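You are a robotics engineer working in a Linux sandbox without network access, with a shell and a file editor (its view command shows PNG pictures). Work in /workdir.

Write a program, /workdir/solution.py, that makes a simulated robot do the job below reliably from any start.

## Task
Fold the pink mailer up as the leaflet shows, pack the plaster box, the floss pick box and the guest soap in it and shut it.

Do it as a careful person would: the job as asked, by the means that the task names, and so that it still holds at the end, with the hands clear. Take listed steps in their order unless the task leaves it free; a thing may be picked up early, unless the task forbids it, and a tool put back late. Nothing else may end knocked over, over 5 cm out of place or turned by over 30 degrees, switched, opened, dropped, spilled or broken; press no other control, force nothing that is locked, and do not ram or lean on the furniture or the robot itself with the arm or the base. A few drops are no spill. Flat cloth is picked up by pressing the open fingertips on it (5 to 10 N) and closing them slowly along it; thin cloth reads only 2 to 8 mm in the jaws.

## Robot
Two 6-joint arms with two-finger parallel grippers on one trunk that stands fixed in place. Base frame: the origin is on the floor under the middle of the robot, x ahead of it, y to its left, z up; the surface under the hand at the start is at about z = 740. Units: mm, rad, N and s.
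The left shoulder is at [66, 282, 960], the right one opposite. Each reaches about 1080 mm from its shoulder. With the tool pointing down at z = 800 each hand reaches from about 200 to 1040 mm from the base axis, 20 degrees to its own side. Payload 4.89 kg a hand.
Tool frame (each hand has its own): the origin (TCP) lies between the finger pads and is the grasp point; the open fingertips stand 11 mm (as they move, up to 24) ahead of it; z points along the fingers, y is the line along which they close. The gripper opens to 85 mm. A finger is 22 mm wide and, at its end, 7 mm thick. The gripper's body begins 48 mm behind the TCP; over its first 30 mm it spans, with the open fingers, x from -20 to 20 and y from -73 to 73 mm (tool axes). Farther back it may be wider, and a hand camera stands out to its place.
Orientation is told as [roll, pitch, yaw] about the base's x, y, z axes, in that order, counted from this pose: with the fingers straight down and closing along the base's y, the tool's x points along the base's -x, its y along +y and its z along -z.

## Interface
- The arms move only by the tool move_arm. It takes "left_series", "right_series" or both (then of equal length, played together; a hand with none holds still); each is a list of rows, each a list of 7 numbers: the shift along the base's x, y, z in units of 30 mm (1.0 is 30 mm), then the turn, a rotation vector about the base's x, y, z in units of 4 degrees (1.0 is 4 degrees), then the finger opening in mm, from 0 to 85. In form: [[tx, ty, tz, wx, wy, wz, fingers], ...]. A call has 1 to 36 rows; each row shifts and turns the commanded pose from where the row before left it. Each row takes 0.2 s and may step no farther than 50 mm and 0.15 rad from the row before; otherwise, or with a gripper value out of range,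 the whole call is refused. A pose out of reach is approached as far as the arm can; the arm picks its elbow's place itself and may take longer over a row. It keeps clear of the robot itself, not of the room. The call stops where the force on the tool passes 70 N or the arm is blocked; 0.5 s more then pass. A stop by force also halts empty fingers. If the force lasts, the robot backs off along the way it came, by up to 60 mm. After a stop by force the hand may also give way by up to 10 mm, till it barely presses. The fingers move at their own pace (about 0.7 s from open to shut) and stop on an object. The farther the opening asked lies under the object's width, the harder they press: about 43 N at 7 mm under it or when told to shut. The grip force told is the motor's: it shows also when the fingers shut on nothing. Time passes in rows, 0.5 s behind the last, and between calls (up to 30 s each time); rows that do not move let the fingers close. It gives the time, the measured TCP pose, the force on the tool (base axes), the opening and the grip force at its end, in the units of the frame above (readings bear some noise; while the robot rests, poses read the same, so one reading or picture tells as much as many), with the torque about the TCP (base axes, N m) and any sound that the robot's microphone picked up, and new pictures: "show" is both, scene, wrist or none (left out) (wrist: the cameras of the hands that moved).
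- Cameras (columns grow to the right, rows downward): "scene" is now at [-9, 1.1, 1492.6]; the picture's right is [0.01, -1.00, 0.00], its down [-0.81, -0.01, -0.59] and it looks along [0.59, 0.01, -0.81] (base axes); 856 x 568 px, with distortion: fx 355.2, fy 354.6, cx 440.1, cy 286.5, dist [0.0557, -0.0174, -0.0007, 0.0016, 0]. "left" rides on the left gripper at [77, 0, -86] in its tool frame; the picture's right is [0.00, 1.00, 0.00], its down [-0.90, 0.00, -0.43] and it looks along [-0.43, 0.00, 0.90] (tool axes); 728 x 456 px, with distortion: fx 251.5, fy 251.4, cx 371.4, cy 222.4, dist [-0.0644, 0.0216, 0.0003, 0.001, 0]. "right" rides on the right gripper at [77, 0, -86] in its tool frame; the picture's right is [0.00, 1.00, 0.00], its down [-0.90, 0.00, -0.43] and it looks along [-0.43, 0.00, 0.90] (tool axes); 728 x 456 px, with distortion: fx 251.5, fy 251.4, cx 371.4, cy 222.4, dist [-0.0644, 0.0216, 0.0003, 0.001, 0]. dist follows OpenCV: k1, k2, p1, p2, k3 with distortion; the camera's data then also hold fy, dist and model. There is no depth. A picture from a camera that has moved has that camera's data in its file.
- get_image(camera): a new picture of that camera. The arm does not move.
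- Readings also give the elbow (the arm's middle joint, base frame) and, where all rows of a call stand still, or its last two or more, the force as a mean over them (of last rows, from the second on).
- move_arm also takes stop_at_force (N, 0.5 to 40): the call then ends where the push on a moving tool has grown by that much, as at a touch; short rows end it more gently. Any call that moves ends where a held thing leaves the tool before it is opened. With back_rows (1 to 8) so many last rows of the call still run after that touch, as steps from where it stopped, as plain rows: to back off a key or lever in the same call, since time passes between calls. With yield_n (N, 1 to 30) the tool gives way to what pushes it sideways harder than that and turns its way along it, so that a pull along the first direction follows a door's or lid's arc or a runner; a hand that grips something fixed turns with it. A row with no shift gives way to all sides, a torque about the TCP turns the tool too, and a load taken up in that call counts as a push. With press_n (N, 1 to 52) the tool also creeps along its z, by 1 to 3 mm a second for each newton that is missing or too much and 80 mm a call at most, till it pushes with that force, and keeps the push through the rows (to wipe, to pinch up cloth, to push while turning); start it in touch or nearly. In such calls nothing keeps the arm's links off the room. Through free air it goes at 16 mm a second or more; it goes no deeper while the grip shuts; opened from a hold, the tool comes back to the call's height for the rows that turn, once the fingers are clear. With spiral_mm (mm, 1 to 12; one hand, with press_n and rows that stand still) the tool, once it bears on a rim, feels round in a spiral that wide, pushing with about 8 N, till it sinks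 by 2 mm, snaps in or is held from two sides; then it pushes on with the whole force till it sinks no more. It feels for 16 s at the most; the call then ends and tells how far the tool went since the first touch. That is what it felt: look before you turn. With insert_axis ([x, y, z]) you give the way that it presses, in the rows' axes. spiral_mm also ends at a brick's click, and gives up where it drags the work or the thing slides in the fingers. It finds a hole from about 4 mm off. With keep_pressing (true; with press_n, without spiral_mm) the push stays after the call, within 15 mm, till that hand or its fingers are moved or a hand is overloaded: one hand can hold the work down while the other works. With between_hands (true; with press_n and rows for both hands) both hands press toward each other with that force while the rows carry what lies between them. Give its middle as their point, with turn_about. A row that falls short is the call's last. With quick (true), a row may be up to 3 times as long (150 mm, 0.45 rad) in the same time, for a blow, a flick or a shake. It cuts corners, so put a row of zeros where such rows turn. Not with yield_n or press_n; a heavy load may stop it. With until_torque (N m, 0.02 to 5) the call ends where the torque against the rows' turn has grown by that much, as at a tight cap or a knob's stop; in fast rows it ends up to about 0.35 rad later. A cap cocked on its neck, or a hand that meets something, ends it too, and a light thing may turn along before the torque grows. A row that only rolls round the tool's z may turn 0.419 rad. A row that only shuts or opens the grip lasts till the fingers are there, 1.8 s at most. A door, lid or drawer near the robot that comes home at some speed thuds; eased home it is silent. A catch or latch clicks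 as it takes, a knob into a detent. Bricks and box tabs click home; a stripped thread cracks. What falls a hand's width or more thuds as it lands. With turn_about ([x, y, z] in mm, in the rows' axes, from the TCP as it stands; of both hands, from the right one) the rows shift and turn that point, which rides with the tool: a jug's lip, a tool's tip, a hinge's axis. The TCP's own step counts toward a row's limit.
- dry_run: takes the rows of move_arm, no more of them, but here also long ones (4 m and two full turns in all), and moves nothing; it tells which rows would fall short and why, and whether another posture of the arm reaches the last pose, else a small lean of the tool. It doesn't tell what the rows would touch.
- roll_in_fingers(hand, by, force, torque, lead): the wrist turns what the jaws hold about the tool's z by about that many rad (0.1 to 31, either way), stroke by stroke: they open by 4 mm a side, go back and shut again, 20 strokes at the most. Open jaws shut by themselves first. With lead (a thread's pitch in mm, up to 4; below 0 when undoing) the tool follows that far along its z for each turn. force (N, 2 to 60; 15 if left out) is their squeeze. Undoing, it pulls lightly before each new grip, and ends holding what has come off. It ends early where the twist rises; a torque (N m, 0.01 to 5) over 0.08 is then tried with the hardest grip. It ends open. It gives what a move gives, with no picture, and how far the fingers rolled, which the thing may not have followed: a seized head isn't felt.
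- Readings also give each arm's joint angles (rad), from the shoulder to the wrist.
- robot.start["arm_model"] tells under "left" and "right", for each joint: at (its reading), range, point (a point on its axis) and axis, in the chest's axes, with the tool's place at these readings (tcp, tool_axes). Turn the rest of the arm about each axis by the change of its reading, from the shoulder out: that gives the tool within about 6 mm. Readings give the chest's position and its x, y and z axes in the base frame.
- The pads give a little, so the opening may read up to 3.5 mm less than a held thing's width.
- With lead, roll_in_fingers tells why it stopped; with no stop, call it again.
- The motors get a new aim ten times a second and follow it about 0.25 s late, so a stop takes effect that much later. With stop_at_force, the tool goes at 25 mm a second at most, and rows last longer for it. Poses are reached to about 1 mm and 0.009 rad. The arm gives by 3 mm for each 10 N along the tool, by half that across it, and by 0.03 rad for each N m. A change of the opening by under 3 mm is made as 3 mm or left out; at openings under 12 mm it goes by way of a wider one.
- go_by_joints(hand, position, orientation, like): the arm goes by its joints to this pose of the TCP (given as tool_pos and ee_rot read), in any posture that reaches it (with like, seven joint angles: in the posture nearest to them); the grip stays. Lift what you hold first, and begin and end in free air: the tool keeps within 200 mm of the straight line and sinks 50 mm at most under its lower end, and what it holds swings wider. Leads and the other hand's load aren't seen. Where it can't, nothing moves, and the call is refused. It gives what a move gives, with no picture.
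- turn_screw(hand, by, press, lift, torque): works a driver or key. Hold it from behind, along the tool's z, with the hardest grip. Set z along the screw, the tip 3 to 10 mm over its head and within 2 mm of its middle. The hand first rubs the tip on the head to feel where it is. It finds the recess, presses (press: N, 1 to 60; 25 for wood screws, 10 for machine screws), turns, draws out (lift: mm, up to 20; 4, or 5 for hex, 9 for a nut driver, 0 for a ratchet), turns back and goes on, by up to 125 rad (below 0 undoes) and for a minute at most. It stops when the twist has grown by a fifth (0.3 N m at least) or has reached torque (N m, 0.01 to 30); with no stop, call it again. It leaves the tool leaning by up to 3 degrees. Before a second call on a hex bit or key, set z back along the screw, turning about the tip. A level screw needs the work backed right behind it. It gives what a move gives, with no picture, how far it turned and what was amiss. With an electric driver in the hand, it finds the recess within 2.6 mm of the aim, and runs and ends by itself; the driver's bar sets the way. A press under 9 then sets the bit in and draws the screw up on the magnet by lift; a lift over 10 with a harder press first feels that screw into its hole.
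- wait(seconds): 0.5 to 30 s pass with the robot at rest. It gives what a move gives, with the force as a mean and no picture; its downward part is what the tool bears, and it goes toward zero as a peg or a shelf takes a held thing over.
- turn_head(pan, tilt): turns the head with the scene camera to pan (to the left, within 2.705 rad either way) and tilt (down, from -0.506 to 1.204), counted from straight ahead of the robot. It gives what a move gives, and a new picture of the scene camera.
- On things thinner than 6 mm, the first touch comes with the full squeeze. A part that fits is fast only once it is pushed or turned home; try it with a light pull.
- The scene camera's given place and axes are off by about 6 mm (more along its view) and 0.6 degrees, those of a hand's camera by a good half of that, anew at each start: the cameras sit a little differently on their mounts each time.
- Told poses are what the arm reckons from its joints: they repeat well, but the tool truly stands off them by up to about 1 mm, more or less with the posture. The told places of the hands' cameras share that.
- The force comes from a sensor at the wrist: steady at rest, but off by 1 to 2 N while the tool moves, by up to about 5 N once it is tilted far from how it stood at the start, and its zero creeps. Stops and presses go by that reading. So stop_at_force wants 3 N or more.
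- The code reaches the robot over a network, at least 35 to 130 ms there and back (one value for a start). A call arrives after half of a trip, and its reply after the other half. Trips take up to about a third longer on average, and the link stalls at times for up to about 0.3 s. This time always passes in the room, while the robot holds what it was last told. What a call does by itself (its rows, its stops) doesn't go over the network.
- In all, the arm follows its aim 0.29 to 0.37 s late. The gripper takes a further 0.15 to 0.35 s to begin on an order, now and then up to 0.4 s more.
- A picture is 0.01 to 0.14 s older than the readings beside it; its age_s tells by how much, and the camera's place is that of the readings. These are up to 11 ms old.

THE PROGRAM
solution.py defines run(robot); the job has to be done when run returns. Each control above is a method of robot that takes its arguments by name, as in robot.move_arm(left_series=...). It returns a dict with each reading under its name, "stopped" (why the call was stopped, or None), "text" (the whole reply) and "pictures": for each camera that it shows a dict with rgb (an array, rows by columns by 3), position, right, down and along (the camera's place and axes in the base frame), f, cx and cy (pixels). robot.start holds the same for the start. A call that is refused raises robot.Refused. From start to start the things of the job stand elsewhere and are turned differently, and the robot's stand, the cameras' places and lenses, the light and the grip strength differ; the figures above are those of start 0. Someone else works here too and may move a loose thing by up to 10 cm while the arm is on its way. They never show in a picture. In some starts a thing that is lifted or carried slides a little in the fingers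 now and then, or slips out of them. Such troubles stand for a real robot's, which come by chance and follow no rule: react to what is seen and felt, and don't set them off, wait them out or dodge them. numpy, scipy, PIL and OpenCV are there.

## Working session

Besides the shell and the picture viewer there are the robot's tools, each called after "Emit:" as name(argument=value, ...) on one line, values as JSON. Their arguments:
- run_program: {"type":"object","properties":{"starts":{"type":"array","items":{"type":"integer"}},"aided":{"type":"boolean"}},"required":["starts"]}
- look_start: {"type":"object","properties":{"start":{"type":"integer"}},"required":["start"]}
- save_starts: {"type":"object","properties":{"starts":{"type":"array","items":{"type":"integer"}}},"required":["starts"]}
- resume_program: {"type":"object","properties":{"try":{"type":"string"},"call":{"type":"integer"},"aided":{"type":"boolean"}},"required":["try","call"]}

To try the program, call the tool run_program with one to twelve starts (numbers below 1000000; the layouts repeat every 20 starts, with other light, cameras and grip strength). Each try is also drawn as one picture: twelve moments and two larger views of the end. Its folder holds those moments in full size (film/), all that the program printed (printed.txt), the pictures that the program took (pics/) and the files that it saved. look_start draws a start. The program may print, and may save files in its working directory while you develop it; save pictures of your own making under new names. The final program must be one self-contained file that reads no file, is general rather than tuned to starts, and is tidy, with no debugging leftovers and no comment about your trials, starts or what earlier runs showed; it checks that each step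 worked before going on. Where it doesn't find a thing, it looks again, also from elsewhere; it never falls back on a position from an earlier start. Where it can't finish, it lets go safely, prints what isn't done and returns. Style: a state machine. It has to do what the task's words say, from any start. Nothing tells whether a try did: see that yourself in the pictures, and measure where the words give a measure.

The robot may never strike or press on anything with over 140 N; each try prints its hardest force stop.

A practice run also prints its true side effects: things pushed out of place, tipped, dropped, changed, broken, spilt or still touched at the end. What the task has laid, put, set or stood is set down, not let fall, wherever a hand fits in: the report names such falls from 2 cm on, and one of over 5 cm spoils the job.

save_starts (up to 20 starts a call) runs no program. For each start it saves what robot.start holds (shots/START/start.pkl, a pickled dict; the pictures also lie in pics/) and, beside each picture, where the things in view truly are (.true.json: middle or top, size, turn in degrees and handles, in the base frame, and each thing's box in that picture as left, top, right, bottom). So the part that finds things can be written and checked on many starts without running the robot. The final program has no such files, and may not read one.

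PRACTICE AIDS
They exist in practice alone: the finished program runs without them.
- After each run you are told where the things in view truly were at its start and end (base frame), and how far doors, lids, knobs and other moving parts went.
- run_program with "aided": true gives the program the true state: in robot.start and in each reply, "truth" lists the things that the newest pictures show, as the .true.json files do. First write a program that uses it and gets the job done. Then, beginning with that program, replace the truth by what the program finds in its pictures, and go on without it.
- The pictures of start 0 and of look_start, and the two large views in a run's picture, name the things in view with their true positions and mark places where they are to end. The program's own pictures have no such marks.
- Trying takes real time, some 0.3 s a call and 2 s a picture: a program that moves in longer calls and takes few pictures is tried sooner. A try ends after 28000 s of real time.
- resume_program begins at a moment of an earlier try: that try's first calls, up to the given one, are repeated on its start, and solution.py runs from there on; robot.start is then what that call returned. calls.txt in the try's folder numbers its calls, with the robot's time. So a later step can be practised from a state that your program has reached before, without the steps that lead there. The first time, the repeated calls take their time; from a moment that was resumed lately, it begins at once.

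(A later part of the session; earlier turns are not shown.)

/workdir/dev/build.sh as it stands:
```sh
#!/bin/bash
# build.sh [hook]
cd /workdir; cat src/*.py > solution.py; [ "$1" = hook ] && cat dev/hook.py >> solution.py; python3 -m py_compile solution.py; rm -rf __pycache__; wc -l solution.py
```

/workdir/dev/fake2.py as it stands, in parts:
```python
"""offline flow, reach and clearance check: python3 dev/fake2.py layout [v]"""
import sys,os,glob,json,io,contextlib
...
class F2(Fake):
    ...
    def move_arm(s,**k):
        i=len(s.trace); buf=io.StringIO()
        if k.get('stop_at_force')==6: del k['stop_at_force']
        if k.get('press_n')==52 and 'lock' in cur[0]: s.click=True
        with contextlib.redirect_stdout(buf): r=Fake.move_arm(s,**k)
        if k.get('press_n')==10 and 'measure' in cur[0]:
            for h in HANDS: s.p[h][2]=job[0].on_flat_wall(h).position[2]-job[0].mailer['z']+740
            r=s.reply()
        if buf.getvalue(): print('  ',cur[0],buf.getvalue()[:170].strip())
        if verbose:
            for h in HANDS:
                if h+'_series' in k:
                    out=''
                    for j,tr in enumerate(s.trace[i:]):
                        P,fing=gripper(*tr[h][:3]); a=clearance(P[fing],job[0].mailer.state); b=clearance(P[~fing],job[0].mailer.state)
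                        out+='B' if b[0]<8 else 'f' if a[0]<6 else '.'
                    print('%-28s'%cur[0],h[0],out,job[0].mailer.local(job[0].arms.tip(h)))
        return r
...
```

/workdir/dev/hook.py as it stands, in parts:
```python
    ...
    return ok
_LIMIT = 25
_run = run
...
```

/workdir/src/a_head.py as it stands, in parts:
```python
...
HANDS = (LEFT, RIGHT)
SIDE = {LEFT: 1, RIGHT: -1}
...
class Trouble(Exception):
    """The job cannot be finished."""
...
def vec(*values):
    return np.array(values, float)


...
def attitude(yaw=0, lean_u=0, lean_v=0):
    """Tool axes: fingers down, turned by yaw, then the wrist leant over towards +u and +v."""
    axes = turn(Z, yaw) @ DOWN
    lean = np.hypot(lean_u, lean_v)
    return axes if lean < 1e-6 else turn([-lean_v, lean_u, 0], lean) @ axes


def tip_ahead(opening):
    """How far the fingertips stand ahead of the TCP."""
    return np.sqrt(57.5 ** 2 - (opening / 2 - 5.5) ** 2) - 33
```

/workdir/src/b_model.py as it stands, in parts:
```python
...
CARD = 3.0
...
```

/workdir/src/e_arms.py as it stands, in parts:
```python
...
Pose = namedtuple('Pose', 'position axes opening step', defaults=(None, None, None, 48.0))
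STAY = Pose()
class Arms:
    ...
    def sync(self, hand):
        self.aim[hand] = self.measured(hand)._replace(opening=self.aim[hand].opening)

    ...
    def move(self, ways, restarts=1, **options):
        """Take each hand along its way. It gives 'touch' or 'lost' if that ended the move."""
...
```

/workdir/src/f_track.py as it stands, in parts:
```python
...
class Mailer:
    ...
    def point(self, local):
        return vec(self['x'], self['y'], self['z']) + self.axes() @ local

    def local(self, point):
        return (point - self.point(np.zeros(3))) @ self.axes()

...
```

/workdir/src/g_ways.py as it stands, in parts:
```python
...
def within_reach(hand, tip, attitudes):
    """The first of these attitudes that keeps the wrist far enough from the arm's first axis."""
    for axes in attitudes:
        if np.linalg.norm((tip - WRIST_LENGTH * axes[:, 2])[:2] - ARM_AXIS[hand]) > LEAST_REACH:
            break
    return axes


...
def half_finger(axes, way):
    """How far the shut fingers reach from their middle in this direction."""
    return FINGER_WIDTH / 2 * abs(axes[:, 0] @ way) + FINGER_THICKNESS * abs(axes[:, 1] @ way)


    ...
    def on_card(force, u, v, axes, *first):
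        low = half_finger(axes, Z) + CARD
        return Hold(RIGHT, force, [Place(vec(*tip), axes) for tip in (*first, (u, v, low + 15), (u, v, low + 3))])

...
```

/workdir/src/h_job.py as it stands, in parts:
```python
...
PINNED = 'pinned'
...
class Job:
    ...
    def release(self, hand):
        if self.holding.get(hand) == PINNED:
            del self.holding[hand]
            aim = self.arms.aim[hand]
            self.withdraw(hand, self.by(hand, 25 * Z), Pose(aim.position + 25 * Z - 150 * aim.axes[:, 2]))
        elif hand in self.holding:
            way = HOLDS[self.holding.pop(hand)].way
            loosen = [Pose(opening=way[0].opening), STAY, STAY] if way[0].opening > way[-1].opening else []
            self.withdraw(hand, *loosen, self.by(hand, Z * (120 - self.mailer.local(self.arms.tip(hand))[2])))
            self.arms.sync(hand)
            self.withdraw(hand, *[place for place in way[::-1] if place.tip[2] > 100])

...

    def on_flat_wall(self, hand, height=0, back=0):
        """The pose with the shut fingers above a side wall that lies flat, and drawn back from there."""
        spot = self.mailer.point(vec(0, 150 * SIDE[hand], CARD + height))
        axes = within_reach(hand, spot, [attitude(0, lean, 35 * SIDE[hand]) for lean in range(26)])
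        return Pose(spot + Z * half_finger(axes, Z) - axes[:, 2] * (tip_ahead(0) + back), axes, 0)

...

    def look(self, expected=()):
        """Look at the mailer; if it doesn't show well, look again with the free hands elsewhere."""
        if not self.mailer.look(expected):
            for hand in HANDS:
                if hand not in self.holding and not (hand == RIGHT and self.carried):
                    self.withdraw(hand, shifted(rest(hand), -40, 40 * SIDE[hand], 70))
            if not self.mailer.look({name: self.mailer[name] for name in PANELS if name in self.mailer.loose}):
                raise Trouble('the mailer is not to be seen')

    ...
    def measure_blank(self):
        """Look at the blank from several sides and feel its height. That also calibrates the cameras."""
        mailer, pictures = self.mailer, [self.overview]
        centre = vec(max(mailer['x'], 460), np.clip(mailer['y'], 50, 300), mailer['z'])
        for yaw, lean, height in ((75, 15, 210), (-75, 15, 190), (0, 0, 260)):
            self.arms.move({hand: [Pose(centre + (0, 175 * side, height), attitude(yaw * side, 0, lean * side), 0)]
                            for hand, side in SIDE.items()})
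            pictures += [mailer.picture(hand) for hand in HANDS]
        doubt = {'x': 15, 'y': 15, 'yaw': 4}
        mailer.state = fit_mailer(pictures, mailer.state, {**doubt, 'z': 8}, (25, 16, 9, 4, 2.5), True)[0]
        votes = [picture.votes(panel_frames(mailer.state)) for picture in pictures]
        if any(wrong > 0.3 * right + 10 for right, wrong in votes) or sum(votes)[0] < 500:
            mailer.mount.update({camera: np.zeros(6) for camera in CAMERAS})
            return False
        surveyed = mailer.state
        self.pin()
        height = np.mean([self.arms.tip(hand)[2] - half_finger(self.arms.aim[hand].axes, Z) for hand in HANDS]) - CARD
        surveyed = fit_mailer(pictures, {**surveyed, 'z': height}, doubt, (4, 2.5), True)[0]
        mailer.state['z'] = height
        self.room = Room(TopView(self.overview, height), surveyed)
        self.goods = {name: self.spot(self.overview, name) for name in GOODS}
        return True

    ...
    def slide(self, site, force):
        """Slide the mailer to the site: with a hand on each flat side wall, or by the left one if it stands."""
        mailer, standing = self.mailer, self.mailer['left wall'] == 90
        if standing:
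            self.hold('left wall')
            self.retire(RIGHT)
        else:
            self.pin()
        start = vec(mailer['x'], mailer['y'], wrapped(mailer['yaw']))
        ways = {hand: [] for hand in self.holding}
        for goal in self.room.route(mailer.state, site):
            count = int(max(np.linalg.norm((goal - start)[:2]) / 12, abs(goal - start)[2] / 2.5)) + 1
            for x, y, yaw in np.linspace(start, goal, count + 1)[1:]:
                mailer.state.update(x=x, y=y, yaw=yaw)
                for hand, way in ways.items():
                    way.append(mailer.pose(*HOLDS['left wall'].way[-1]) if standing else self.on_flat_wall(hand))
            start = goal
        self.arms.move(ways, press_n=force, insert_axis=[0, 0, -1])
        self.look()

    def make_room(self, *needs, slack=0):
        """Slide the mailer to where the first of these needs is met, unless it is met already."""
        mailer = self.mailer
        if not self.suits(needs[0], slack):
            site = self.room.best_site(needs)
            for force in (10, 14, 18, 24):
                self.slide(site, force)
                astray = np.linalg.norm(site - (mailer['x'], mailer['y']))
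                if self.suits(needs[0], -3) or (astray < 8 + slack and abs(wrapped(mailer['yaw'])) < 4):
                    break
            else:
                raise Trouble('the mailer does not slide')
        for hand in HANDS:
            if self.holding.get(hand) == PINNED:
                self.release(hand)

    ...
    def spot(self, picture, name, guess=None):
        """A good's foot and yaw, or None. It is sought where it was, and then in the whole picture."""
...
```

```bash
cd /workdir && d=$(ls -d runs/* | tail -1); cat $d/verbose.txt | cut -c1-220
```

```text
find the blank t=0
measure the blank t=0
    1 t=3 m10  l[131.5 107.9 186.5] e[-0.   0.4 -0.1] F[-0.1 -0.1 -0.4] o0.0/26 | r[-103.3 -135.3  186.1] e[-0.4 -0.1 -0.5] F[-0.1 -0.6 -0.1] o0.0/26  
    4 t=8 m18  l[131.7 107.5 167. ] e[ 0.1 -0.1  0.4] F[ 0.3  0.4 -0.5] o0.0/26 | r[-102.9 -135.6  166.9] e[-0.1 -0.4  0.3] F[ 0.4 -0.3  0.6] o0.0/26  
    7 t=10 m9  l[135.9 112.3 236.3] e[-0.   0.3  0.5] F[-0.3  0.3 -0.6] o0.0/26 | r[-107.5 -140.   236.8] e[-0.3 -0.3  1. ] F[-0.5 -0.1 -0.9] o0.0/26  
    10 t=14 m10  l[ -0.3 150.2  15. ] e[-0.3  0.2  0.4] F[ 0.   0.1 -0.6] o0.0/26 | r[  -0.6 -150.4   14.3] e[-0.5 -0.5  0.2] F[ 0.6 -0.6  0.5] o0.0/26  
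    11 t=16 m4 press,inser l[ -0.1 150.2   5.8] e[-0.1  0.3 -8.8] F[-0.9  0.4  4.3] o0.0/26 | r[  -0.5 -150.1    5.2] e[-0.6 -0.2 -8.9] F[-1.3  0.1 10.8] o0.0/26  
  #14 M433,116,45.1 e[-0.1 -0.3  0.1] 728/63 0.2s  
  #14 scene plast (([ 516.5, -256.5]), 82) e[2.5 0.5 0. ]
  #14 scene floss (([ 434., -250.]), 85) e[3. 1. 0.]
  #14 scene guest (([ 350. , -243.5]), 89) e[1.  0.5 1. ]
  z 737.2 {'scene': array([ 5.8,  3.7, 10.9, -0.1, -0.3, -0.2]), 'left': array([ 3.2, -0.2,  2.5,  0.3,  0.5, -0.2]), 'right': array([-3.5, -2.6,  2.5,  0.1,  0. , -0.1])}
lift the flap t=16
    15 t=22 m20 press,inser l[ -0.5 149.9   7. ] e[-0.5 -0.1 -0. ] F[-3.1 -2.4  7.5] o0.0/25 | r[   1.5 -150.8    7.3] e[ 1.5 -0.9  0.2] F[ 2.7 -4.3  9. ] o0.0/26  
  #18 M473,229,12.2 e[-1.   0.7  0.2] 222/730 222/730 861/108 866/102 2.0s  
    19 t=26 m5  l[ 74.2 242.1 153. ] e[ 0.   0.1 -1.9] F[ 0.5 -0.2 -1.6] o0.0/26  
    20 t=27 m5  r[ -24.7 -219.4  151. ] e[-1.3  1.1 -4.2] F[ 1.   0.3 -0.7] o0.0/26  
    21 t=30 m7  l[  0.2 149.7  12.3] e[ 0.3 -0.3 -1.7] F[ 0.   0.  -0.7] o0.0/26 | r[   0.3 -149.9   13.7] e[ 0.3  0.2 -0.3] F[ 1.1 -0.1  0.2] o0.0/26  
    22 t=31 m4 press,inser l[ -0.2 149.4   6.9] e[-0.2 -0.5 -7.2] F[-0.6 -1.1 10.2] o0.0/26 | r[   0.2 -149.6    7. ] e[ 0.1  0.3 -7. ] F[-1.2  0.3 11.9] o0.0/26  
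  #25 M473,228,12.4 e[-0.8  0.4  0.4] 890/76 0.2s  
    26 t=34 m6 press,inser l[ -1.2 149.9   6.7] e[-1.1 -0.  -0.4] F[-5.5 -0.5 10. ] o0.0/26 | r[   2.6 -151.5    6.8] e[ 2.4 -1.5 -0.2] F[ 5.4 -5.8 14.4] o0.0/26  
  #29 M490,241,3.9 e[-0.8  0.5 -0.1] 897/74 0.2s  
    30 t=36 m5  l[ 20.7 238.4 151.7] e[ 0.7 -0.4 -2.8] F[ 0.3 -0.6 -0.6] o0.0/25  
    31 t=38 m5  r[ -11.4 -231.9  147.3] e[-2.6  2.1 -7.3] F[ 1.1  0.3 -0.1] o0.0/26  
    32 t=40 m7  r[ 30.2 -45.1  10. ] e[ 0.2 -0.2  0.5] F[0.7 0.2 0.5] o0.0/26  
    33 t=41 m3 press,inser,keep_ r[ 30.5 -44.8   6.1] e[ 0.4 -0.1 -3.5] F[-6.4 -4.4 29.4] o0.0/26  
  #36 M490,242,3.8 e[-0.  -0.5 -0.2] 901/63 0.2s  
    37 t=46 m13  l[345.9 -34.4   4.3] e[-0.1  0.7  0.3] F[ 0.1 -0.3  0.1] o0.0/26  
    38 t=48 m13 stop_ l[346.9 -35.1   2.4] e[ 0.9 -0.   7.4] F[-0.6  0.4  0.5] o0.0/26 in row 5 (left hand): changed by as much as was asked 
    39 t=50 m9  l[340.6 -34.8   3.4] e[2.  0.2 0.5] F[ 7.5  0.3 -0.6] o0.0/22  
    40 t=52 m4  l[340.7 -34.9   3.8] e[4.  0.2 1.7] F[13.2 -0.6 -0.3] o0.0/22  
    41 t=56 m16  l[306.6 -34.5  64. ] e[2.3 0.6 4. ] F[ 6.9 -0.4  5. ] o0.0/22  
    42 t=58 m6  l[346.  -34.6 120. ] e[-0.   0.5  0. ] F[-0.2 -0.2 -0.9] o0.0/25  
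    43 t=60 m7  l[149.  200.2 150.9] e[-1.1  0.3  0.9] F[-0.  -0.3 -0.8] o0.0/26  
  #46 M490,242,3.8 e[-0.7 -0.  -0.2] flap=28 849/52 0.3s  
    47 t=62 m3  r[ 30.3 -45.8  95.8] e[ -0.1  -0.2 -24.1] F[ 1.3  0.1 -0.7] o0.0/26  
    48 t=63 m3  r[   9.7 -149.9  129.8] e[-0.3  0.  -0.2] F[ 0.8  0.8 -0.6] o0.0/26  
end t=63
```

```bash
cd /workdir && python3 - <<'E'
p='src/h_job.py'; s=open(p).read()
def rep(a,b):
    global s
    assert s.count(a)==1,(s.count(a),a)
    s=s.replace(a,b)
rep('''Pose(aim.position + 25 * Z - 150 * aim.axes[:, 2]))
''','''Pose(aim.position + 25 * Z - 150 * aim.axes[:, 2]))
            self.arms.sync(hand)
''')
a=s.index('    def on_flat_wall'); b=s.index('    def look(self, expected')
s=s[:a]+'''    def on_card(self, hand, spot, height=0, back=0):
        """The pose with the shut fingers at this height above a spot of flat card, and drawn back from there."""
        tip = self.mailer.point(vec(*spot[:2], height))
        axes = within_reach(hand, tip, [attitude(0, lean, 35 * SIDE[hand]) for lean in range(26)])
        return Pose(tip + Z * half_finger(axes, Z) - axes[:, 2] * (tip_ahead(0) + back), axes, 0)

    def pin(self):
        """See to it that each hand presses lightly on its side wall, which lies flat."""
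        spots = {hand: vec(0, 150 * side) for hand, side in SIDE.items()}
        for _ in range(4):
            if all(self.holding.get(hand) == PINNED and
                   (np.abs(self.mailer.local(self.arms.tip(hand))[:2] - spots[hand]) < (40, 28)).all() for hand in HANDS):
                return
            for hand in HANDS:
                self.release(hand)
            self.arms.move({hand: [self.on_card(hand, spots[hand], *step) for step in ((28, 150), (28, 0), (8, 0))]
                            for hand in HANDS})
            self.holding = dict.fromkeys(HANDS, PINNED)
            self.arms.move(dict.fromkeys(HANDS, [STAY] * 5), press_n=10, insert_axis=[0, 0, -1])
            self.look()
        raise Trouble('the mailer cannot be held down')

'''+s[b:]
rep("half_finger(self.arms.aim[hand].axes, Z) for hand in HANDS]) - CARD","half_finger(self.arms.aim[hand].axes, Z) for hand in HANDS])")
rep('''        ways = {hand: [] for hand in self.holding}
''','''        spots = {hand: mailer.local(self.arms.tip(hand)) for hand in self.holding}
        ways = {hand: [] for hand in spots}
''')
rep("if standing else self.on_flat_wall(hand))","if standing else self.on_card(hand, spots[hand]))")
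rep("for force in (10, 14, 18, 24):","for force in range(12, 27, 2):")
open(p,'w').write(s)
p='dev/fake2.py'; s=open(p).read()
rep("job[0].on_flat_wall(h)","job[0].on_card(h,(0,150*SIDE[h]))")
open(p,'w').write(s)
E
python3 dev/fake2.py 1 | tail -3; sed -i 's/_LIMIT = 25/_LIMIT = 600/' dev/hook.py && dev/build.sh hook
```

```text
The mailer is folded, packed and shut.
1 calls 147 time 376
1576 solution.py
```

Emit:
run_program(starts=[1,2,3,4,5,6,7,8,9,10], aided=true)

```text
start 1: the program ran to its end; ended at 285 s after 174 calls; force stops 0; side effects: none; picture: runs/020_start1/film.png
truly, at the start (base frame, mm): pink mailer middle [474.0, 300.0, 741.0], turned -119.0 degrees; plaster box middle [683.0, -106.0, 752.0], turned 86.0 degrees; pink mailer inside top [478.0, 298.0, 743.0], turned -119.0 degrees; floss pick box middle [600.0, -105.0, 752.0], turned 89.0 degrees; guest soap middle [517.0, -105.0, 753.0], turned 92.0 degrees; pink mailer left outer wall middle [540.0, 420.0, 741.0], turned to 0.0 degrees (shut 90.0, open 0.0); pink mailer left back ear middle [620.0, 360.0, 741.0], turned to 0.0 degrees (shut 90.0, open 0.0); pink mailer left wall top middle [560.0, 456.0, 741.0], turned to 0.0 degrees (shut 90.0, open 0.0); order tray middle [600.0, -105.0, 746.0], turned 89.0 degrees; pink mailer left inner wall middle [580.0, 493.0, 741.0], turned to 0.0 degrees (shut 90.0, open 0.0); pink mailer left front ear middle [447.0, 455.0, 741.0], turned to -0.0 degrees (shut 90.0, open 0.0); pink mailer back wall middle [562.0, 251.0, 741.0], turned to -0.0 degrees (shut 90.0, open 0.0); pink mailer left lid wing middle [704.0, 306.0, 741.0], turned to 0.0 degrees (shut 90.0, open 0.0); pink mailer front wall middle [387.0, 347.0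, 741.0], turned to 0.0 degrees (shut 90.0, open 0.0); pink mailer lid middle [648.0, 204.0, 741.0], turned to 0.0 degrees (shut 90.0, open 0.0); pink mailer right back ear middle [502.0, 145.0, 741.0], turned to 0.0 degrees (shut 90.0, open 0.0)
truly, at the end (base frame, mm): pink mailer middle [501.0, 287.0, 741.0], turned -91.0 degrees; plaster box middle [683.0, -106.0, 752.0], turned 86.0 degrees; pink mailer inside top [505.0, 287.0, 743.0], turned -91.0 degrees; floss pick box middle [600.0, -105.0, 752.0], turned 89.0 degrees; guest soap middle [517.0, -105.0, 753.0], turned 92.0 degrees; pink mailer right lid wing middle [564.0, 170.0, 878.0], turned to 0.0 degrees (shut 90.0, open 0.0); pink mailer right inner wall middle [496.0, 67.0, 742.0], turned to 0.0 degrees (shut 90.0, open 0.0); pink mailer left inner wall middle [506.0, 505.0, 753.0], turned to 17.6 degrees (shut 90.0, open 0.0); pink mailer right wall top middle [497.0, 108.0, 742.0], turned to 0.8 degrees (shut 90.0, open 0.0); pink mailer right front ear middle [429.0, 167.0, 778.0], turned to -11.0 degrees (shut 90.0, open 0.0); pink mailer right outer wall middle [498.0, 150.0, 742.0], turned to 0.0 degrees (shut 90.0, open 0.0); pink mailer right back ear middle [570.0, 164.0, 778.0], turned to -18.5 degrees (shut 90.0, open 0.0); pink mailer left lid wing middle [569.0, 402.0, 878.0], turned to 0.0 degrees (shut 90.0, open 0.0); pink mailer left wall top middle [505.0, 466.0, 742.0], turned to -0.2 degrees (shut 90.0, open 0.0); pink mailer left outer wall middle [504.0, 424.0, 742.0], turned to 0.1 degrees (shut 90.0, open 0.0); pink mailer left back ear middle [538.0, 384.0, 780.0], turned to 84.1 degrees (shut 90.0, open 0.0)
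truly, parts that move: pink mailer left outer wall turns from 90 (shut) to 0 (open) degrees: 0 at the start, 0 to 10.8 on the way, 0.1 at the end; pink mailer left back ear turns from 90 (shut) to 0 (open) degrees: 0 at the start, -41.3 to 154.6 on the way, 84.1 at the end; pink mailer left wall top turns from 90 (shut) to 0 (open) degrees: 0 at the start, -1.1 to 13.6 on the way, -0.2 at the end; pink mailer left inner wall turns from 90 (shut) to 0 (open) degrees: 0 at the start, 0 to 43 on the way, 17.6 at the end; pink mailer left front ear turns from 90 (shut) to 0 (open) degrees: -0 at the start, -27.6 to 163.2 on the way, 85.6 at the end; pink mailer back wall turns from 90 (shut) to 0 (open) degrees: -0 at the start, -0 to 151.5 on the way, 87.9 at the end; pink mailer left lid wing turns from 90 (shut) to 0 (open) degrees: 0 at the start, 0 to 0 on the way, 0 at the end; pink mailer front wall turns from 90 (shut) to 0 (open) degrees: 0 at the start, 0 to 148 on the way, 85.7 at the end
Stopped: it failed 6 times to lift the left lining. Not done: lift the left lining, roll the left wall, lock the left wall, fold the right back ear in, fold the right front ear in, lift the right lining, roll the right wall, lock the right wall, pick the plaster box, pack the plaster box, pick the floss pick box, pack the floss pick box, pick the guest soap, pack the guest soap, fold the flap, fold the right wing, fold the left wing, shut the lid, stand clear.

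start 2: the program ran to its end; ended at 279 s after 161 calls; force stops 0; side effects: none; picture: runs/020_start2/film.png
truly, at the start (base frame, mm): pink mailer middle [477.0, 353.0, 741.0], turned -103.0 degrees; plaster box middle [499.0, -156.0, 752.0], turned -63.0 degrees; pink mailer inside top [481.0, 352.0, 743.0], turned -103.0 degrees; floss pick box middle [571.0, -114.0, 752.0], turned -60.0 degrees; guest soap middle [643.0, -73.0, 753.0], turned -57.0 degrees; order tray middle [571.0, -114.0, 746.0], turned -60.0 degrees; pink mailer left outer wall middle [508.0, 486.0, 741.0], turned to 0.0 degrees (shut 90.0, open 0.0); pink mailer left wall top middle [518.0, 527.0, 741.0], turned to 0.0 degrees (shut 90.0, open 0.0); pink mailer left back ear middle [601.0, 450.0, 741.0], turned to 0.0 degrees (shut 90.0, open 0.0); pink mailer left inner wall middle [527.0, 567.0, 741.0], turned to 0.0 degrees (shut 90.0, open 0.0); pink mailer left front ear middle [409.0, 495.0, 741.0], turned to -0.0 degrees (shut 90.0, open 0.0); pink mailer back wall middle [575.0, 330.0, 741.0], turned to -0.0 degrees (shut 90.0, open 0.0); pink mailer left lid wing middle [696.0, 421.0, 741.0], turned to 0.0 degrees (shut 90.0, open 0.0); pink mailer front wall middle [380.0, 375.0, 741.0], turned to 0.0 degrees (shut 90.0, open 0.0); pink mailer lid middle [670.0, 308.0, 741.0], turned to 0.0 degrees (shut 90.0, open 0.0); grey tub middle [568.0, -425.0, 760.0], turned -90.0 degrees
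truly, at the end (base frame, mm): pink mailer middle [468.0, 253.0, 741.0], turned -93.0 degrees; plaster box middle [499.0, -156.0, 752.0], turned -63.0 degrees; pink mailer inside top [472.0, 253.0, 743.0], turned -93.0 degrees; floss pick box middle [571.0, -114.0, 752.0], turned -60.0 degrees; guest soap middle [643.0, -73.0, 753.0], turned -57.0 degrees; pink mailer right lid wing middle [527.0, 134.0, 878.0], turned to 0.0 degrees (shut 90.0, open 0.0); pink mailer right inner wall middle [457.0, 33.0, 742.0], turned to -0.0 degrees (shut 90.0, open 0.0); pink mailer left inner wall middle [480.0, 471.0, 754.0], turned to 18.8 degrees (shut 90.0, open 0.0); pink mailer right front ear middle [392.0, 135.0, 778.0], turned to -11.2 degrees (shut 90.0, open 0.0); pink mailer right wall top middle [459.0, 74.0, 742.0], turned to 0.9 degrees (shut 90.0, open 0.0); pink mailer right outer wall middle [461.0, 116.0, 742.0], turned to 0.0 degrees (shut 90.0, open 0.0); pink mailer right back ear middle [535.0, 129.0, 778.0], turned to -21.5 degrees (shut 90.0, open 0.0); pink mailer left lid wing middle [539.0, 365.0, 878.0], turned to 0.0 degrees (shut 90.0, open 0.0); pink mailer left wall top middle [478.0, 432.0, 742.0], turned to -0.1 degrees (shut 90.0, open 0.0); pink mailer left outer wall middle [475.0, 390.0, 742.0], turned to 0.1 degrees (shut 90.0, open 0.0); pink mailer left back ear middle [508.0, 350.0, 780.0], turned to 82.3 degrees (shut 90.0, open 0.0)
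truly, parts that move: pink mailer left outer wall turns from 90 (shut) to 0 (open) degrees: 0 at the start, 0 to 9.4 on the way, 0.1 at the end; pink mailer left wall top turns from 90 (shut) to 0 (open) degrees: 0 at the start, -1.1 to 14.1 on the way, -0.1 at the end; pink mailer left back ear turns from 90 (shut) to 0 (open) degrees: 0 at the start, -47.4 to 156.6 on the way, 82.3 at the end; pink mailer left inner wall turns from 90 (shut) to 0 (open) degrees: 0 at the start, 0 to 42.4 on the way, 18.8 at the end; pink mailer left front ear turns from 90 (shut) to 0 (open) degrees: -0 at the start, -27.8 to 164.5 on the way, 86.3 at the end; pink mailer back wall turns from 90 (shut) to 0 (open) degrees: -0 at the start, -0 to 153.2 on the way, 88.2 at the end; pink mailer left lid wing turns from 90 (shut) to 0 (open) degrees: 0 at the start, 0 to 0 on the way, 0 at the end; pink mailer front wall turns from 90 (shut) to 0 (open) degrees: 0 at the start, 0 to 148.4 on the way, 85.9 at the end
Stopped: it failed 6 times to lift the left lining. Not done: lift the left lining, roll the left wall, lock the left wall, fold the right back ear in, fold the right front ear in, lift the right lining, roll the right wall, lock the right wall, pick the plaster box, pack the plaster box, pick the floss pick box, pack the floss pick box, pick the guest soap, pack the guest soap, fold the flap, fold the right wing, fold the left wing, shut the lid, stand clear.

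start 3: the program ran to its end; ended at 273 s after 161 calls; force stops 0; side effects: none; picture: runs/020_start3/film.png
truly, at the start (base frame, mm): pink mailer middle [503.0, 253.0, 741.0], turned -137.0 degrees; plaster box middle [618.0, -148.0, 752.0], turned 124.0 degrees; pink mailer inside top [505.0, 250.0, 743.0], turned -137.0 degrees; floss pick box middle [552.0, -198.0, 752.0], turned 127.0 degrees; guest soap middle [485.0, -248.0, 753.0], turned 130.0 degrees; pink mailer left back ear middle [660.0, 265.0, 741.0], turned to 0.0 degrees (shut 90.0, open 0.0); pink mailer left outer wall middle [602.0, 347.0, 741.0], turned to 0.0 degrees (shut 90.0, open 0.0); pink mailer left wall top middle [633.0, 375.0, 741.0], turned to 0.0 degrees (shut 90.0, open 0.0); pink mailer back wall middle [571.0, 180.0, 741.0], turned to -0.0 degrees (shut 90.0, open 0.0); pink mailer left inner wall middle [663.0, 404.0, 741.0], turned to 0.0 degrees (shut 90.0, open 0.0); pink mailer left lid wing middle [723.0, 188.0, 741.0], turned to 0.0 degrees (shut 90.0, open 0.0); pink mailer left front ear middle [524.0, 409.0, 741.0], turned to -0.0 degrees (shut 90.0, open 0.0); pink mailer lid middle [639.0, 108.0, 741.0], turned to 0.0 degrees (shut 90.0, open 0.0); pink mailer front wall middle [434.0, 325.0, 741.0], turned to 0.0 degrees (shut 90.0, open 0.0); pink mailer right back ear middle [481.0, 97.0, 741.0], turned to 0.0 degrees (shut 90.0, open 0.0); grey tub middle [568.0, -475.0, 760.0], turned -90.0 degrees
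truly, at the end (base frame, mm): pink mailer middle [486.0, 225.0, 741.0], turned -94.0 degrees; plaster box middle [618.0, -148.0, 752.0], turned 124.0 degrees; pink mailer inside top [490.0, 225.0, 743.0], turned -94.0 degrees; floss pick box middle [552.0, -198.0, 752.0], turned 127.0 degrees; guest soap middle [485.0, -248.0, 753.0], turned 130.0 degrees; pink mailer right lid wing middle [543.0, 105.0, 878.0], turned to 0.0 degrees (shut 90.0, open 0.0); pink mailer right inner wall middle [470.0, 6.0, 742.0], turned to -0.0 degrees (shut 90.0, open 0.0); pink mailer left inner wall middle [502.0, 443.0, 753.0], turned to 18.5 degrees (shut 90.0, open 0.0); pink mailer right wall top middle [473.0, 47.0, 742.0], turned to 0.8 degrees (shut 90.0, open 0.0); pink mailer right front ear middle [407.0, 108.0, 778.0], turned to -11.2 degrees (shut 90.0, open 0.0); pink mailer right outer wall middle [476.0, 89.0, 742.0], turned to 0.0 degrees (shut 90.0, open 0.0); pink mailer right back ear middle [549.0, 99.0, 778.0], turned to -20.0 degrees (shut 90.0, open 0.0); pink mailer left lid wing middle [560.0, 336.0, 878.0], turned to 0.0 degrees (shut 90.0, open 0.0); pink mailer left wall top middle [499.0, 404.0, 742.0], turned to -0.4 degrees (shut 90.0, open 0.0); pink mailer left outer wall middle [496.0, 362.0, 742.0], turned to 0.0 degrees (shut 90.0, open 0.0); pink mailer left back ear middle [528.0, 322.0, 780.0], turned to 81.0 degrees (shut 90.0, open 0.0)
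truly, parts that move: pink mailer left back ear turns from 90 (shut) to 0 (open) degrees: 0 at the start, -44.6 to 154.5 on the way, 81 at the end; pink mailer left outer wall turns from 90 (shut) to 0 (open) degrees: 0 at the start, 0 to 10.2 on the way, 0 at the end; pink mailer left wall top turns from 90 (shut) to 0 (open) degrees: 0 at the start, -1 to 13.3 on the way, -0.4 at the end; pink mailer back wall turns from 90 (shut) to 0 (open) degrees: -0 at the start, -0 to 152.5 on the way, 87.7 at the end; pink mailer left inner wall turns from 90 (shut) to 0 (open) degrees: 0 at the start, 0 to 43.5 on the way, 18.5 at the end; pink mailer left lid wing turns from 90 (shut) to 0 (open) degrees: 0 at the start, 0 to 0 on the way, 0 at the end; pink mailer left front ear turns from 90 (shut) to 0 (open) degrees: -0 at the start, -27.8 to 164.5 on the way, 86.3 at the end; pink mailer lid turns from 90 (shut) to 0 (open) degrees: 0 at the start, 0 to 10.1 on the way, 0.7 at the end
Stopped: it failed 6 times to lift the left lining. Not done: lift the left lining, roll the left wall, lock the left wall, fold the right back ear in, fold the right front ear in, lift the right lining, roll the right wall, lock the right wall, pick the plaster box, pack the plaster box, pick the floss pick box, pack the floss pick box, pick the guest soap, pack the guest soap, fold the flap, fold the right wing, fold the left wing, shut the lid, stand clear.

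start 4: the program ran to its end; ended at 274 s after 151 calls; force stops 0; side effects: none; picture: runs/020_start4/film.png
truly, at the start (base frame, mm): pink mailer middle [536.0, 266.0, 741.0], turned -83.0 degrees; plaster box middle [583.0, -224.0, 752.0], turned -16.0 degrees; pink mailer inside top [540.0, 266.0, 743.0], turned -83.0 degrees; floss pick box middle [601.0, -143.0, 752.0], turned -13.0 degrees; guest soap middle [620.0, -62.0, 753.0], turned -10.0 degrees; pink mailer left back ear middle [618.0, 400.0, 741.0], turned to 0.0 degrees (shut 90.0, open 0.0); order tray middle [601.0, -143.0, 746.0], turned -13.0 degrees; pink mailer left lid wing middle [718.0, 406.0, 741.0], turned to 0.0 degrees (shut 90.0, open 0.0); pink mailer left outer wall middle [519.0, 402.0, 741.0], turned to 0.0 degrees (shut 90.0, open 0.0); pink mailer left wall top middle [513.0, 443.0, 741.0], turned to 0.0 degrees (shut 90.0, open 0.0); pink mailer left inner wall middle [508.0, 484.0, 741.0], turned to 0.0 degrees (shut 90.0, open 0.0); grey tub middle [618.0, -425.0, 760.0], turned -90.0 degrees; pink mailer back wall middle [635.0, 279.0, 741.0], turned to -0.0 degrees (shut 90.0, open 0.0); pink mailer lid middle [733.0, 291.0, 741.0], turned to 0.0 degrees (shut 90.0, open 0.0); pink mailer left front ear middle [422.0, 375.0, 741.0], turned to -0.0 degrees (shut 90.0, open 0.0); pink mailer tuck flap middle [827.0, 303.0, 741.0], turned to -0.0 degrees (shut 90.0, open 0.0)
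truly, at the end (base frame, mm): pink mailer middle [523.0, 275.0, 741.0], turned -89.0 degrees; plaster box middle [583.0, -224.0, 752.0], turned -16.0 degrees; pink mailer inside top [527.0, 276.0, 743.0], turned -89.0 degrees; floss pick box middle [601.0, -143.0, 752.0], turned -13.0 degrees; guest soap middle [620.0, -62.0, 753.0], turned -10.0 degrees; pink mailer right lid wing middle [592.0, 161.0, 878.0], turned to 0.0 degrees (shut 90.0, open 0.0); pink mailer right inner wall middle [527.0, 55.0, 742.0], turned to 0.0 degrees (shut 90.0, open 0.0); pink mailer left inner wall middle [518.0, 494.0, 753.0], turned to 18.0 degrees (shut 90.0, open 0.0); pink mailer right wall top middle [527.0, 97.0, 742.0], turned to 0.9 degrees (shut 90.0, open 0.0); pink mailer right front ear middle [456.0, 152.0, 778.0], turned to -11.2 degrees (shut 90.0, open 0.0); pink mailer right outer wall middle [526.0, 138.0, 742.0], turned to 0.0 degrees (shut 90.0, open 0.0); pink mailer right back ear middle [598.0, 156.0, 778.0], turned to -19.8 degrees (shut 90.0, open 0.0); pink mailer left wall top middle [519.0, 454.0, 742.0], turned to -0.2 degrees (shut 90.0, open 0.0); pink mailer left lid wing middle [587.0, 393.0, 878.0], turned to 0.0 degrees (shut 90.0, open 0.0); pink mailer left outer wall middle [520.0, 412.0, 742.0], turned to 0.1 degrees (shut 90.0, open 0.0); pink mailer left back ear middle [556.0, 375.0, 780.0], turned to 82.3 degrees (shut 90.0, open 0.0)
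truly, parts that move: pink mailer left back ear turns from 90 (shut) to 0 (open) degrees: 0 at the start, -43.5 to 156.1 on the way, 82.3 at the end; pink mailer left lid wing turns from 90 (shut) to 0 (open) degrees: 0 at the start, 0 to 0 on the way, 0 at the end; pink mailer left outer wall turns from 90 (shut) to 0 (open) degrees: 0 at the start, 0 to 11.3 on the way, 0.1 at the end; pink mailer left wall top turns from 90 (shut) to 0 (open) degrees: 0 at the start, -1.2 to 14.2 on the way, -0.2 at the end; pink mailer left inner wall turns from 90 (shut) to 0 (open) degrees: 0 at the start, 0 to 42.7 on the way, 18 at the end; pink mailer back wall turns from 90 (shut) to 0 (open) degrees: -0 at the start, -0 to 152.1 on the way, 87.6 at the end; pink mailer lid turns from 90 (shut) to 0 (open) degrees: 0 at the start, 0 to 10 on the way, 0.6 at the end; pink mailer left front ear turns from 90 (shut) to 0 (open) degrees: -0 at the start, -27.8 to 161.4 on the way, 84.8 at the end
Stopped: it failed 6 times to lift the left lining. Not done: lift the left lining, roll the left wall, lock the left wall, fold the right back ear in, fold the right front ear in, lift the right lining, roll the right wall, lock the right wall, pick the plaster box, pack the plaster box, pick the floss pick box, pack the floss pick box, pick the guest soap, pack the guest soap, fold the flap, fold the right wing, fold the left wing, shut the lid, stand clear.

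start 5: the program ran to its end; ended at 282 s after 170 calls; force stops 0; side effects: none; picture: runs/020_start5/film.png
truly, at the start (base frame, mm): pink mailer middle [415.0, 141.0, 741.0], turned -99.0 degrees; plaster box middle [349.0, -177.0, 752.0], turned 166.0 degrees; pink mailer inside top [419.0, 141.0, 743.0], turned -99.0 degrees; floss pick box middle [333.0, -258.0, 752.0], turned 169.0 degrees; guest soap middle [317.0, -340.0, 753.0], turned 172.0 degrees; pink mailer left lid wing middle [629.0, 226.0, 741.0], turned to 0.0 degrees (shut 90.0, open 0.0); pink mailer tuck flap middle [705.0, 98.0, 741.0], turned to -0.0 degrees (shut 90.0, open 0.0); pink mailer lid middle [612.0, 112.0, 741.0], turned to -0.0 degrees (shut 90.0, open 0.0); mailer leaflet middle [894.0, 80.0, 873.0], turned -91.0 degrees; pink mailer left back ear middle [531.0, 248.0, 741.0], turned to 0.0 degrees (shut 90.0, open 0.0); pink mailer back wall middle [515.0, 126.0, 741.0], turned to -0.0 degrees (shut 90.0, open 0.0); grey tub middle [518.0, -525.0, 760.0], turned -90.0 degrees; pink mailer right lid wing middle [594.0, -3.0, 741.0], turned to 0.0 degrees (shut 90.0, open 0.0); pink mailer right back ear middle [495.0, 5.0, 741.0], turned to 0.0 degrees (shut 90.0, open 0.0); pink mailer left outer wall middle [436.0, 277.0, 741.0], turned to 0.0 degrees (shut 90.0, open 0.0); pink mailer left wall top middle [442.0, 318.0, 741.0], turned to 0.0 degrees (shut 90.0, open 0.0)
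truly, at the end (base frame, mm): pink mailer middle [495.0, 237.0, 741.0], turned -92.0 degrees; plaster box middle [349.0, -177.0, 752.0], turned 166.0 degrees; pink mailer inside top [499.0, 237.0, 743.0], turned -92.0 degrees; floss pick box middle [333.0, -258.0, 752.0], turned 169.0 degrees; guest soap middle [317.0, -340.0, 753.0], turned 172.0 degrees; pink mailer right lid wing middle [559.0, 119.0, 878.0], turned to 0.0 degrees (shut 90.0, open 0.0); pink mailer right inner wall middle [489.0, 17.0, 742.0], turned to 0.0 degrees (shut 90.0, open 0.0); pink mailer left inner wall middle [501.0, 455.0, 754.0], turned to 19.1 degrees (shut 90.0, open 0.0); pink mailer right wall top middle [490.0, 58.0, 742.0], turned to 0.8 degrees (shut 90.0, open 0.0); pink mailer right front ear middle [422.0, 117.0, 778.0], turned to -11.0 degrees (shut 90.0, open 0.0); pink mailer right outer wall middle [491.0, 100.0, 742.0], turned to 0.0 degrees (shut 90.0, open 0.0); pink mailer right back ear middle [564.0, 114.0, 778.0], turned to -18.2 degrees (shut 90.0, open 0.0); pink mailer left wall top middle [500.0, 416.0, 742.0], turned to -0.2 degrees (shut 90.0, open 0.0); pink mailer left lid wing middle [565.0, 351.0, 878.0], turned to 0.0 degrees (shut 90.0, open 0.0); pink mailer left outer wall middle [499.0, 374.0, 742.0], turned to 0.1 degrees (shut 90.0, open 0.0); pink mailer left front ear middle [461.0, 335.0, 781.0], turned to 84.4 degrees (shut 90.0, open 0.0)
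truly, parts that move: pink mailer left lid wing turns from 90 (shut) to 0 (open) degrees: 0 at the start, 0 to 0 on the way, 0 at the end; pink mailer tuck flap turns from 90 (shut) to 0 (open) degrees: -0 at the start, -0 to 58.1 on the way, 27.2 at the end; pink mailer lid turns from 90 (shut) to 0 (open) degrees: -0 at the start, -0 to 10.3 on the way, 0.7 at the end; pink mailer left back ear turns from 90 (shut) to 0 (open) degrees: 0 at the start, -40.5 to 155.2 on the way, 84.2 at the end; pink mailer back wall turns from 90 (shut) to 0 (open) degrees: -0 at the start, -0 to 151.4 on the way, 87.3 at the end; pink mailer right lid wing turns from 90 (shut) to 0 (open) degrees: 0 at the start, 0 to 0 on the way, 0 at the end; pink mailer right back ear turns from 90 (shut) to 0 (open) degrees: 0 at the start, -40.5 to 0.1 on the way, -18.2 at the end; pink mailer left outer wall turns from 90 (shut) to 0 (open) degrees: 0 at the start, 0 to 9.2 on the way, 0.1 at the end
Stopped: it failed 6 times to lift the left lining. Not done: lift the left lining, roll the left wall, lock the left wall, fold the right back ear in, fold the right front ear in, lift the right lining, roll the right wall, lock the right wall, pick the plaster box, pack the plaster box, pick the floss pick box, pack the floss pick box, pick the guest soap, pack the guest soap, fold the flap, fold the right wing, fold the left wing, shut the lid, stand clear.

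start 6: the program ran to its end; ended at 272 s after 163 calls; force stops 0; side effects: none; picture: runs/020_start6/film.png
truly, at the start (base frame, mm): pink mailer middle [484.0, 138.0, 741.0], turned -128.0 degrees; plaster box middle [554.0, -440.0, 752.0], turned -15.0 degrees; pink mailer inside top [487.0, 136.0, 743.0], turned -128.0 degrees; floss pick box middle [572.0, -359.0, 752.0], turned -12.0 degrees; guest soap middle [589.0, -278.0, 753.0], turned -9.0 degrees; order tray middle [572.0, -359.0, 746.0], turned -12.0 degrees; pink mailer back wall middle [563.0, 77.0, 741.0], turned to -0.0 degrees (shut 90.0, open 0.0); pink mailer left back ear middle [637.0, 175.0, 741.0], turned to 0.0 degrees (shut 90.0, open 0.0); pink mailer lid middle [641.0, 17.0, 741.0], turned to 0.0 degrees (shut 90.0, open 0.0); pink mailer left lid wing middle [712.0, 109.0, 741.0], turned to 0.0 degrees (shut 90.0, open 0.0); pink mailer right lid wing middle [570.0, -75.0, 741.0], turned to 0.0 degrees (shut 90.0, open 0.0); pink mailer left outer wall middle [567.0, 247.0, 741.0], turned to 0.0 degrees (shut 90.0, open 0.0); grey tub middle [568.0, -625.0, 760.0], turned -90.0 degrees; pink mailer left wall top middle [593.0, 280.0, 741.0], turned to 0.0 degrees (shut 90.0, open 0.0); pink mailer right back ear middle [487.0, -19.0, 741.0], turned to 0.0 degrees (shut 90.0, open 0.0); pink mailer tuck flap middle [716.0, -41.0, 741.0], turned to -0.0 degrees (shut 90.0, open 0.0)
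truly, at the end (base frame, mm): pink mailer middle [482.0, 240.0, 741.0], turned -93.0 degrees; plaster box middle [554.0, -440.0, 752.0], turned -15.0 degrees; pink mailer inside top [486.0, 239.0, 743.0], turned -93.0 degrees; floss pick box middle [572.0, -359.0, 752.0], turned -12.0 degrees; pink mailer right lid wing middle [543.0, 120.0, 878.0], turned to 0.0 degrees (shut 90.0, open 0.0); pink mailer right inner wall middle [472.0, 20.0, 742.0], turned to -0.0 degrees (shut 90.0, open 0.0); pink mailer left inner wall middle [493.0, 458.0, 753.0], turned to 18.2 degrees (shut 90.0, open 0.0); pink mailer right wall top middle [474.0, 61.0, 742.0], turned to 0.8 degrees (shut 90.0, open 0.0); pink mailer right front ear middle [407.0, 121.0, 778.0], turned to -11.2 degrees (shut 90.0, open 0.0); pink mailer right outer wall middle [476.0, 103.0, 742.0], turned to 0.1 degrees (shut 90.0, open 0.0); pink mailer right back ear middle [549.0, 115.0, 778.0], turned to -19.0 degrees (shut 90.0, open 0.0); pink mailer left lid wing middle [555.0, 352.0, 878.0], turned to 0.0 degrees (shut 90.0, open 0.0); pink mailer left wall top middle [491.0, 418.0, 742.0], turned to -0.2 degrees (shut 90.0, open 0.0); pink mailer left outer wall middle [489.0, 376.0, 742.0], turned to 0.1 degrees (shut 90.0, open 0.0); pink mailer left back ear middle [523.0, 335.0, 780.0], turned to 84.6 degrees (shut 90.0, open 0.0); pink mailer left front ear middle [451.0, 338.0, 781.0], turned to 86.5 degrees (shut 90.0, open 0.0)
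truly, parts that move: pink mailer back wall turns from 90 (shut) to 0 (open) degrees: -0 at the start, -0 to 151.9 on the way, 87.5 at the end; pink mailer left back ear turns from 90 (shut) to 0 (open) degrees: 0 at the start, -42.7 to 155.4 on the way, 84.6 at the end; pink mailer lid turns from 90 (shut) to 0 (open) degrees: 0 at the start, -0.1 to 10.2 on the way, 0.7 at the end; pink mailer left lid wing turns from 90 (shut) to 0 (open) degrees: 0 at the start, 0 to 0 on the way, 0 at the end; pink mailer right lid wing turns from 90 (shut) to 0 (open) degrees: 0 at the start, 0 to 0 on the way, 0 at the end; pink mailer left outer wall turns from 90 (shut) to 0 (open) degrees: 0 at the start, 0 to 10.5 on the way, 0.1 at the end; pink mailer left wall top turns from 90 (shut) to 0 (open) degrees: 0 at the start, -1.1 to 13.5 on the way, -0.2 at the end; pink mailer right back ear turns from 90 (shut) to 0 (open) degrees: 0 at the start, -42.7 to 0 on the way, -19 at the end
Stopped: it failed 6 times to lift the left lining. Not done: lift the left lining, roll the left wall, lock the left wall, fold the right back ear in, fold the right front ear in, lift the right lining, roll the right wall, lock the right wall, pick the plaster box, pack the plaster box, pick the floss pick box, pack the floss pick box, pick the guest soap, pack the guest soap, fold the flap, fold the right wing, fold the left wing, shut the lid, stand clear.

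start 7: the program ran to its end; ended at 280 s after 171 calls; force stops 0; side effects: none; picture: runs/020_start7/film.png
truly, at the start (base frame, mm): pink mailer middle [547.0, 258.0, 741.0], turned -70.0 degrees; plaster box middle [600.0, -263.0, 752.0], turned 41.0 degrees; pink mailer inside top [551.0, 259.0, 743.0], turned -70.0 degrees; floss pick box middle [543.0, -203.0, 752.0], turned 44.0 degrees; guest soap middle [485.0, -143.0, 753.0], turned 47.0 degrees; pink mailer left lid wing middle [694.0, 435.0, 741.0], turned to 0.0 degrees (shut 90.0, open 0.0); pink mailer left back ear middle [598.0, 407.0, 741.0], turned to 0.0 degrees (shut 90.0, open 0.0); order tray middle [543.0, -203.0, 746.0], turned 44.0 degrees; pink mailer back wall middle [641.0, 292.0, 741.0], turned to -0.0 degrees (shut 90.0, open 0.0); pink mailer lid middle [734.0, 326.0, 741.0], turned to 0.0 degrees (shut 90.0, open 0.0); pink mailer left outer wall middle [500.0, 387.0, 741.0], turned to 0.0 degrees (shut 90.0, open 0.0); pink mailer left wall top middle [486.0, 426.0, 741.0], turned to 0.0 degrees (shut 90.0, open 0.0); pink mailer tuck flap middle [823.0, 358.0, 741.0], turned to -0.0 degrees (shut 90.0, open 0.0); pink mailer left inner wall middle [472.0, 465.0, 741.0], turned to 0.0 degrees (shut 90.0, open 0.0); pink mailer right lid wing middle [773.0, 216.0, 741.0], turned to 0.0 degrees (shut 90.0, open 0.0); pink mailer right back ear middle [682.0, 176.0, 741.0], turned to 0.0 degrees (shut 90.0, open 0.0)
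truly, at the end (base frame, mm): pink mailer middle [513.0, 264.0, 741.0], turned -91.0 degrees; plaster box middle [600.0, -263.0, 752.0], turned 41.0 degrees; pink mailer inside top [517.0, 263.0, 743.0], turned -91.0 degrees; floss pick box middle [543.0, -203.0, 752.0], turned 44.0 degrees; guest soap middle [485.0, -143.0, 753.0], turned 47.0 degrees; pink mailer right lid wing middle [578.0, 147.0, 878.0], turned to 0.0 degrees (shut 90.0, open 0.0); pink mailer right inner wall middle [510.0, 43.0, 742.0], turned to 0.0 degrees (shut 90.0, open 0.0); pink mailer left inner wall middle [516.0, 482.0, 753.0], turned to 18.3 degrees (shut 90.0, open 0.0); pink mailer right wall top middle [511.0, 85.0, 742.0], turned to 1.0 degrees (shut 90.0, open 0.0); pink mailer right front ear middle [442.0, 142.0, 778.0], turned to -11.2 degrees (shut 90.0, open 0.0); pink mailer right outer wall middle [511.0, 127.0, 742.0], turned to 0.0 degrees (shut 90.0, open 0.0); pink mailer right back ear middle [584.0, 142.0, 778.0], turned to -19.8 degrees (shut 90.0, open 0.0); pink mailer left lid wing middle [580.0, 379.0, 878.0], turned to 0.0 degrees (shut 90.0, open 0.0); pink mailer left wall top middle [515.0, 442.0, 742.0], turned to -0.5 degrees (shut 90.0, open 0.0); pink mailer left outer wall middle [515.0, 401.0, 742.0], turned to 0.1 degrees (shut 90.0, open 0.0); pink mailer left back ear middle [550.0, 362.0, 780.0], turned to 82.1 degrees (shut 90.0, open 0.0)
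truly, parts that move: pink mailer left lid wing turns from 90 (shut) to 0 (open) degrees: 0 at the start, 0 to 0 on the way, 0 at the end; pink mailer left back ear turns from 90 (shut) to 0 (open) degrees: 0 at the start, -43.5 to 156.6 on the way, 82.1 at the end; pink mailer back wall turns from 90 (shut) to 0 (open) degrees: -0 at the start, -0 to 152.1 on the way, 87.9 at the end; pink mailer lid turns from 90 (shut) to 0 (open) degrees: 0 at the start, 0 to 10.1 on the way, 0.6 at the end; pink mailer left outer wall turns from 90 (shut) to 0 (open) degrees: 0 at the start, 0 to 10 on the way, 0.1 at the end; pink mailer left wall top turns from 90 (shut) to 0 (open) degrees: 0 at the start, -1.1 to 13.8 on the way, -0.5 at the end; pink mailer tuck flap turns from 90 (shut) to 0 (open) degrees: -0 at the start, -0 to 58.1 on the way, 27.2 at the end; pink mailer left inner wall turns from 90 (shut) to 0 (open) degrees: 0 at the start, 0 to 42.7 on the way, 18.3 at the end
Stopped: it failed 6 times to lift the left lining. Not done: lift the left lining, roll the left wall, lock the left wall, fold the right back ear in, fold the right front ear in, lift the right lining, roll the right wall, lock the right wall, pick the plaster box, pack the plaster box, pick the floss pick box, pack the floss pick box, pick the guest soap, pack the guest soap, fold the flap, fold the right wing, fold the left wing, shut the lid, stand clear.

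start 8: the program ran to its end; ended at 282 s after 173 calls; force stops 0; side effects: none; picture: runs/020_start8/film.png
truly, at the start (base frame, mm): pink mailer middle [501.0, 79.0, 741.0], turned -127.0 degrees; plaster box middle [631.0, -389.0, 752.0], turned 44.0 degrees; pink mailer inside top [504.0, 76.0, 743.0], turned -127.0 degrees; floss pick box middle [570.0, -332.0, 752.0], turned 47.0 degrees; guest soap middle [510.0, -276.0, 753.0], turned 50.0 degrees; pink mailer left back ear middle [653.0, 119.0, 741.0], turned to 0.0 degrees (shut 90.0, open 0.0); pink mailer back wall middle [582.0, 19.0, 741.0], turned to -0.0 degrees (shut 90.0, open 0.0); pink mailer left lid wing middle [729.0, 54.0, 741.0], turned to 0.0 degrees (shut 90.0, open 0.0); pink mailer lid middle [661.0, -39.0, 741.0], turned to -0.0 degrees (shut 90.0, open 0.0); pink mailer left outer wall middle [583.0, 189.0, 741.0], turned to 0.0 degrees (shut 90.0, open 0.0); pink mailer tuck flap middle [737.0, -96.0, 741.0], turned to -0.0 degrees (shut 90.0, open 0.0); pink mailer left wall top middle [608.0, 223.0, 741.0], turned to 0.0 degrees (shut 90.0, open 0.0); pink mailer right back ear middle [507.0, -78.0, 741.0], turned to 0.0 degrees (shut 90.0, open 0.0); pink mailer right lid wing middle [591.0, -132.0, 741.0], turned to 0.0 degrees (shut 90.0, open 0.0); order tray middle [570.0, -332.0, 746.0], turned 47.0 degrees; pink mailer left inner wall middle [632.0, 256.0, 741.0], turned to 0.0 degrees (shut 90.0, open 0.0)
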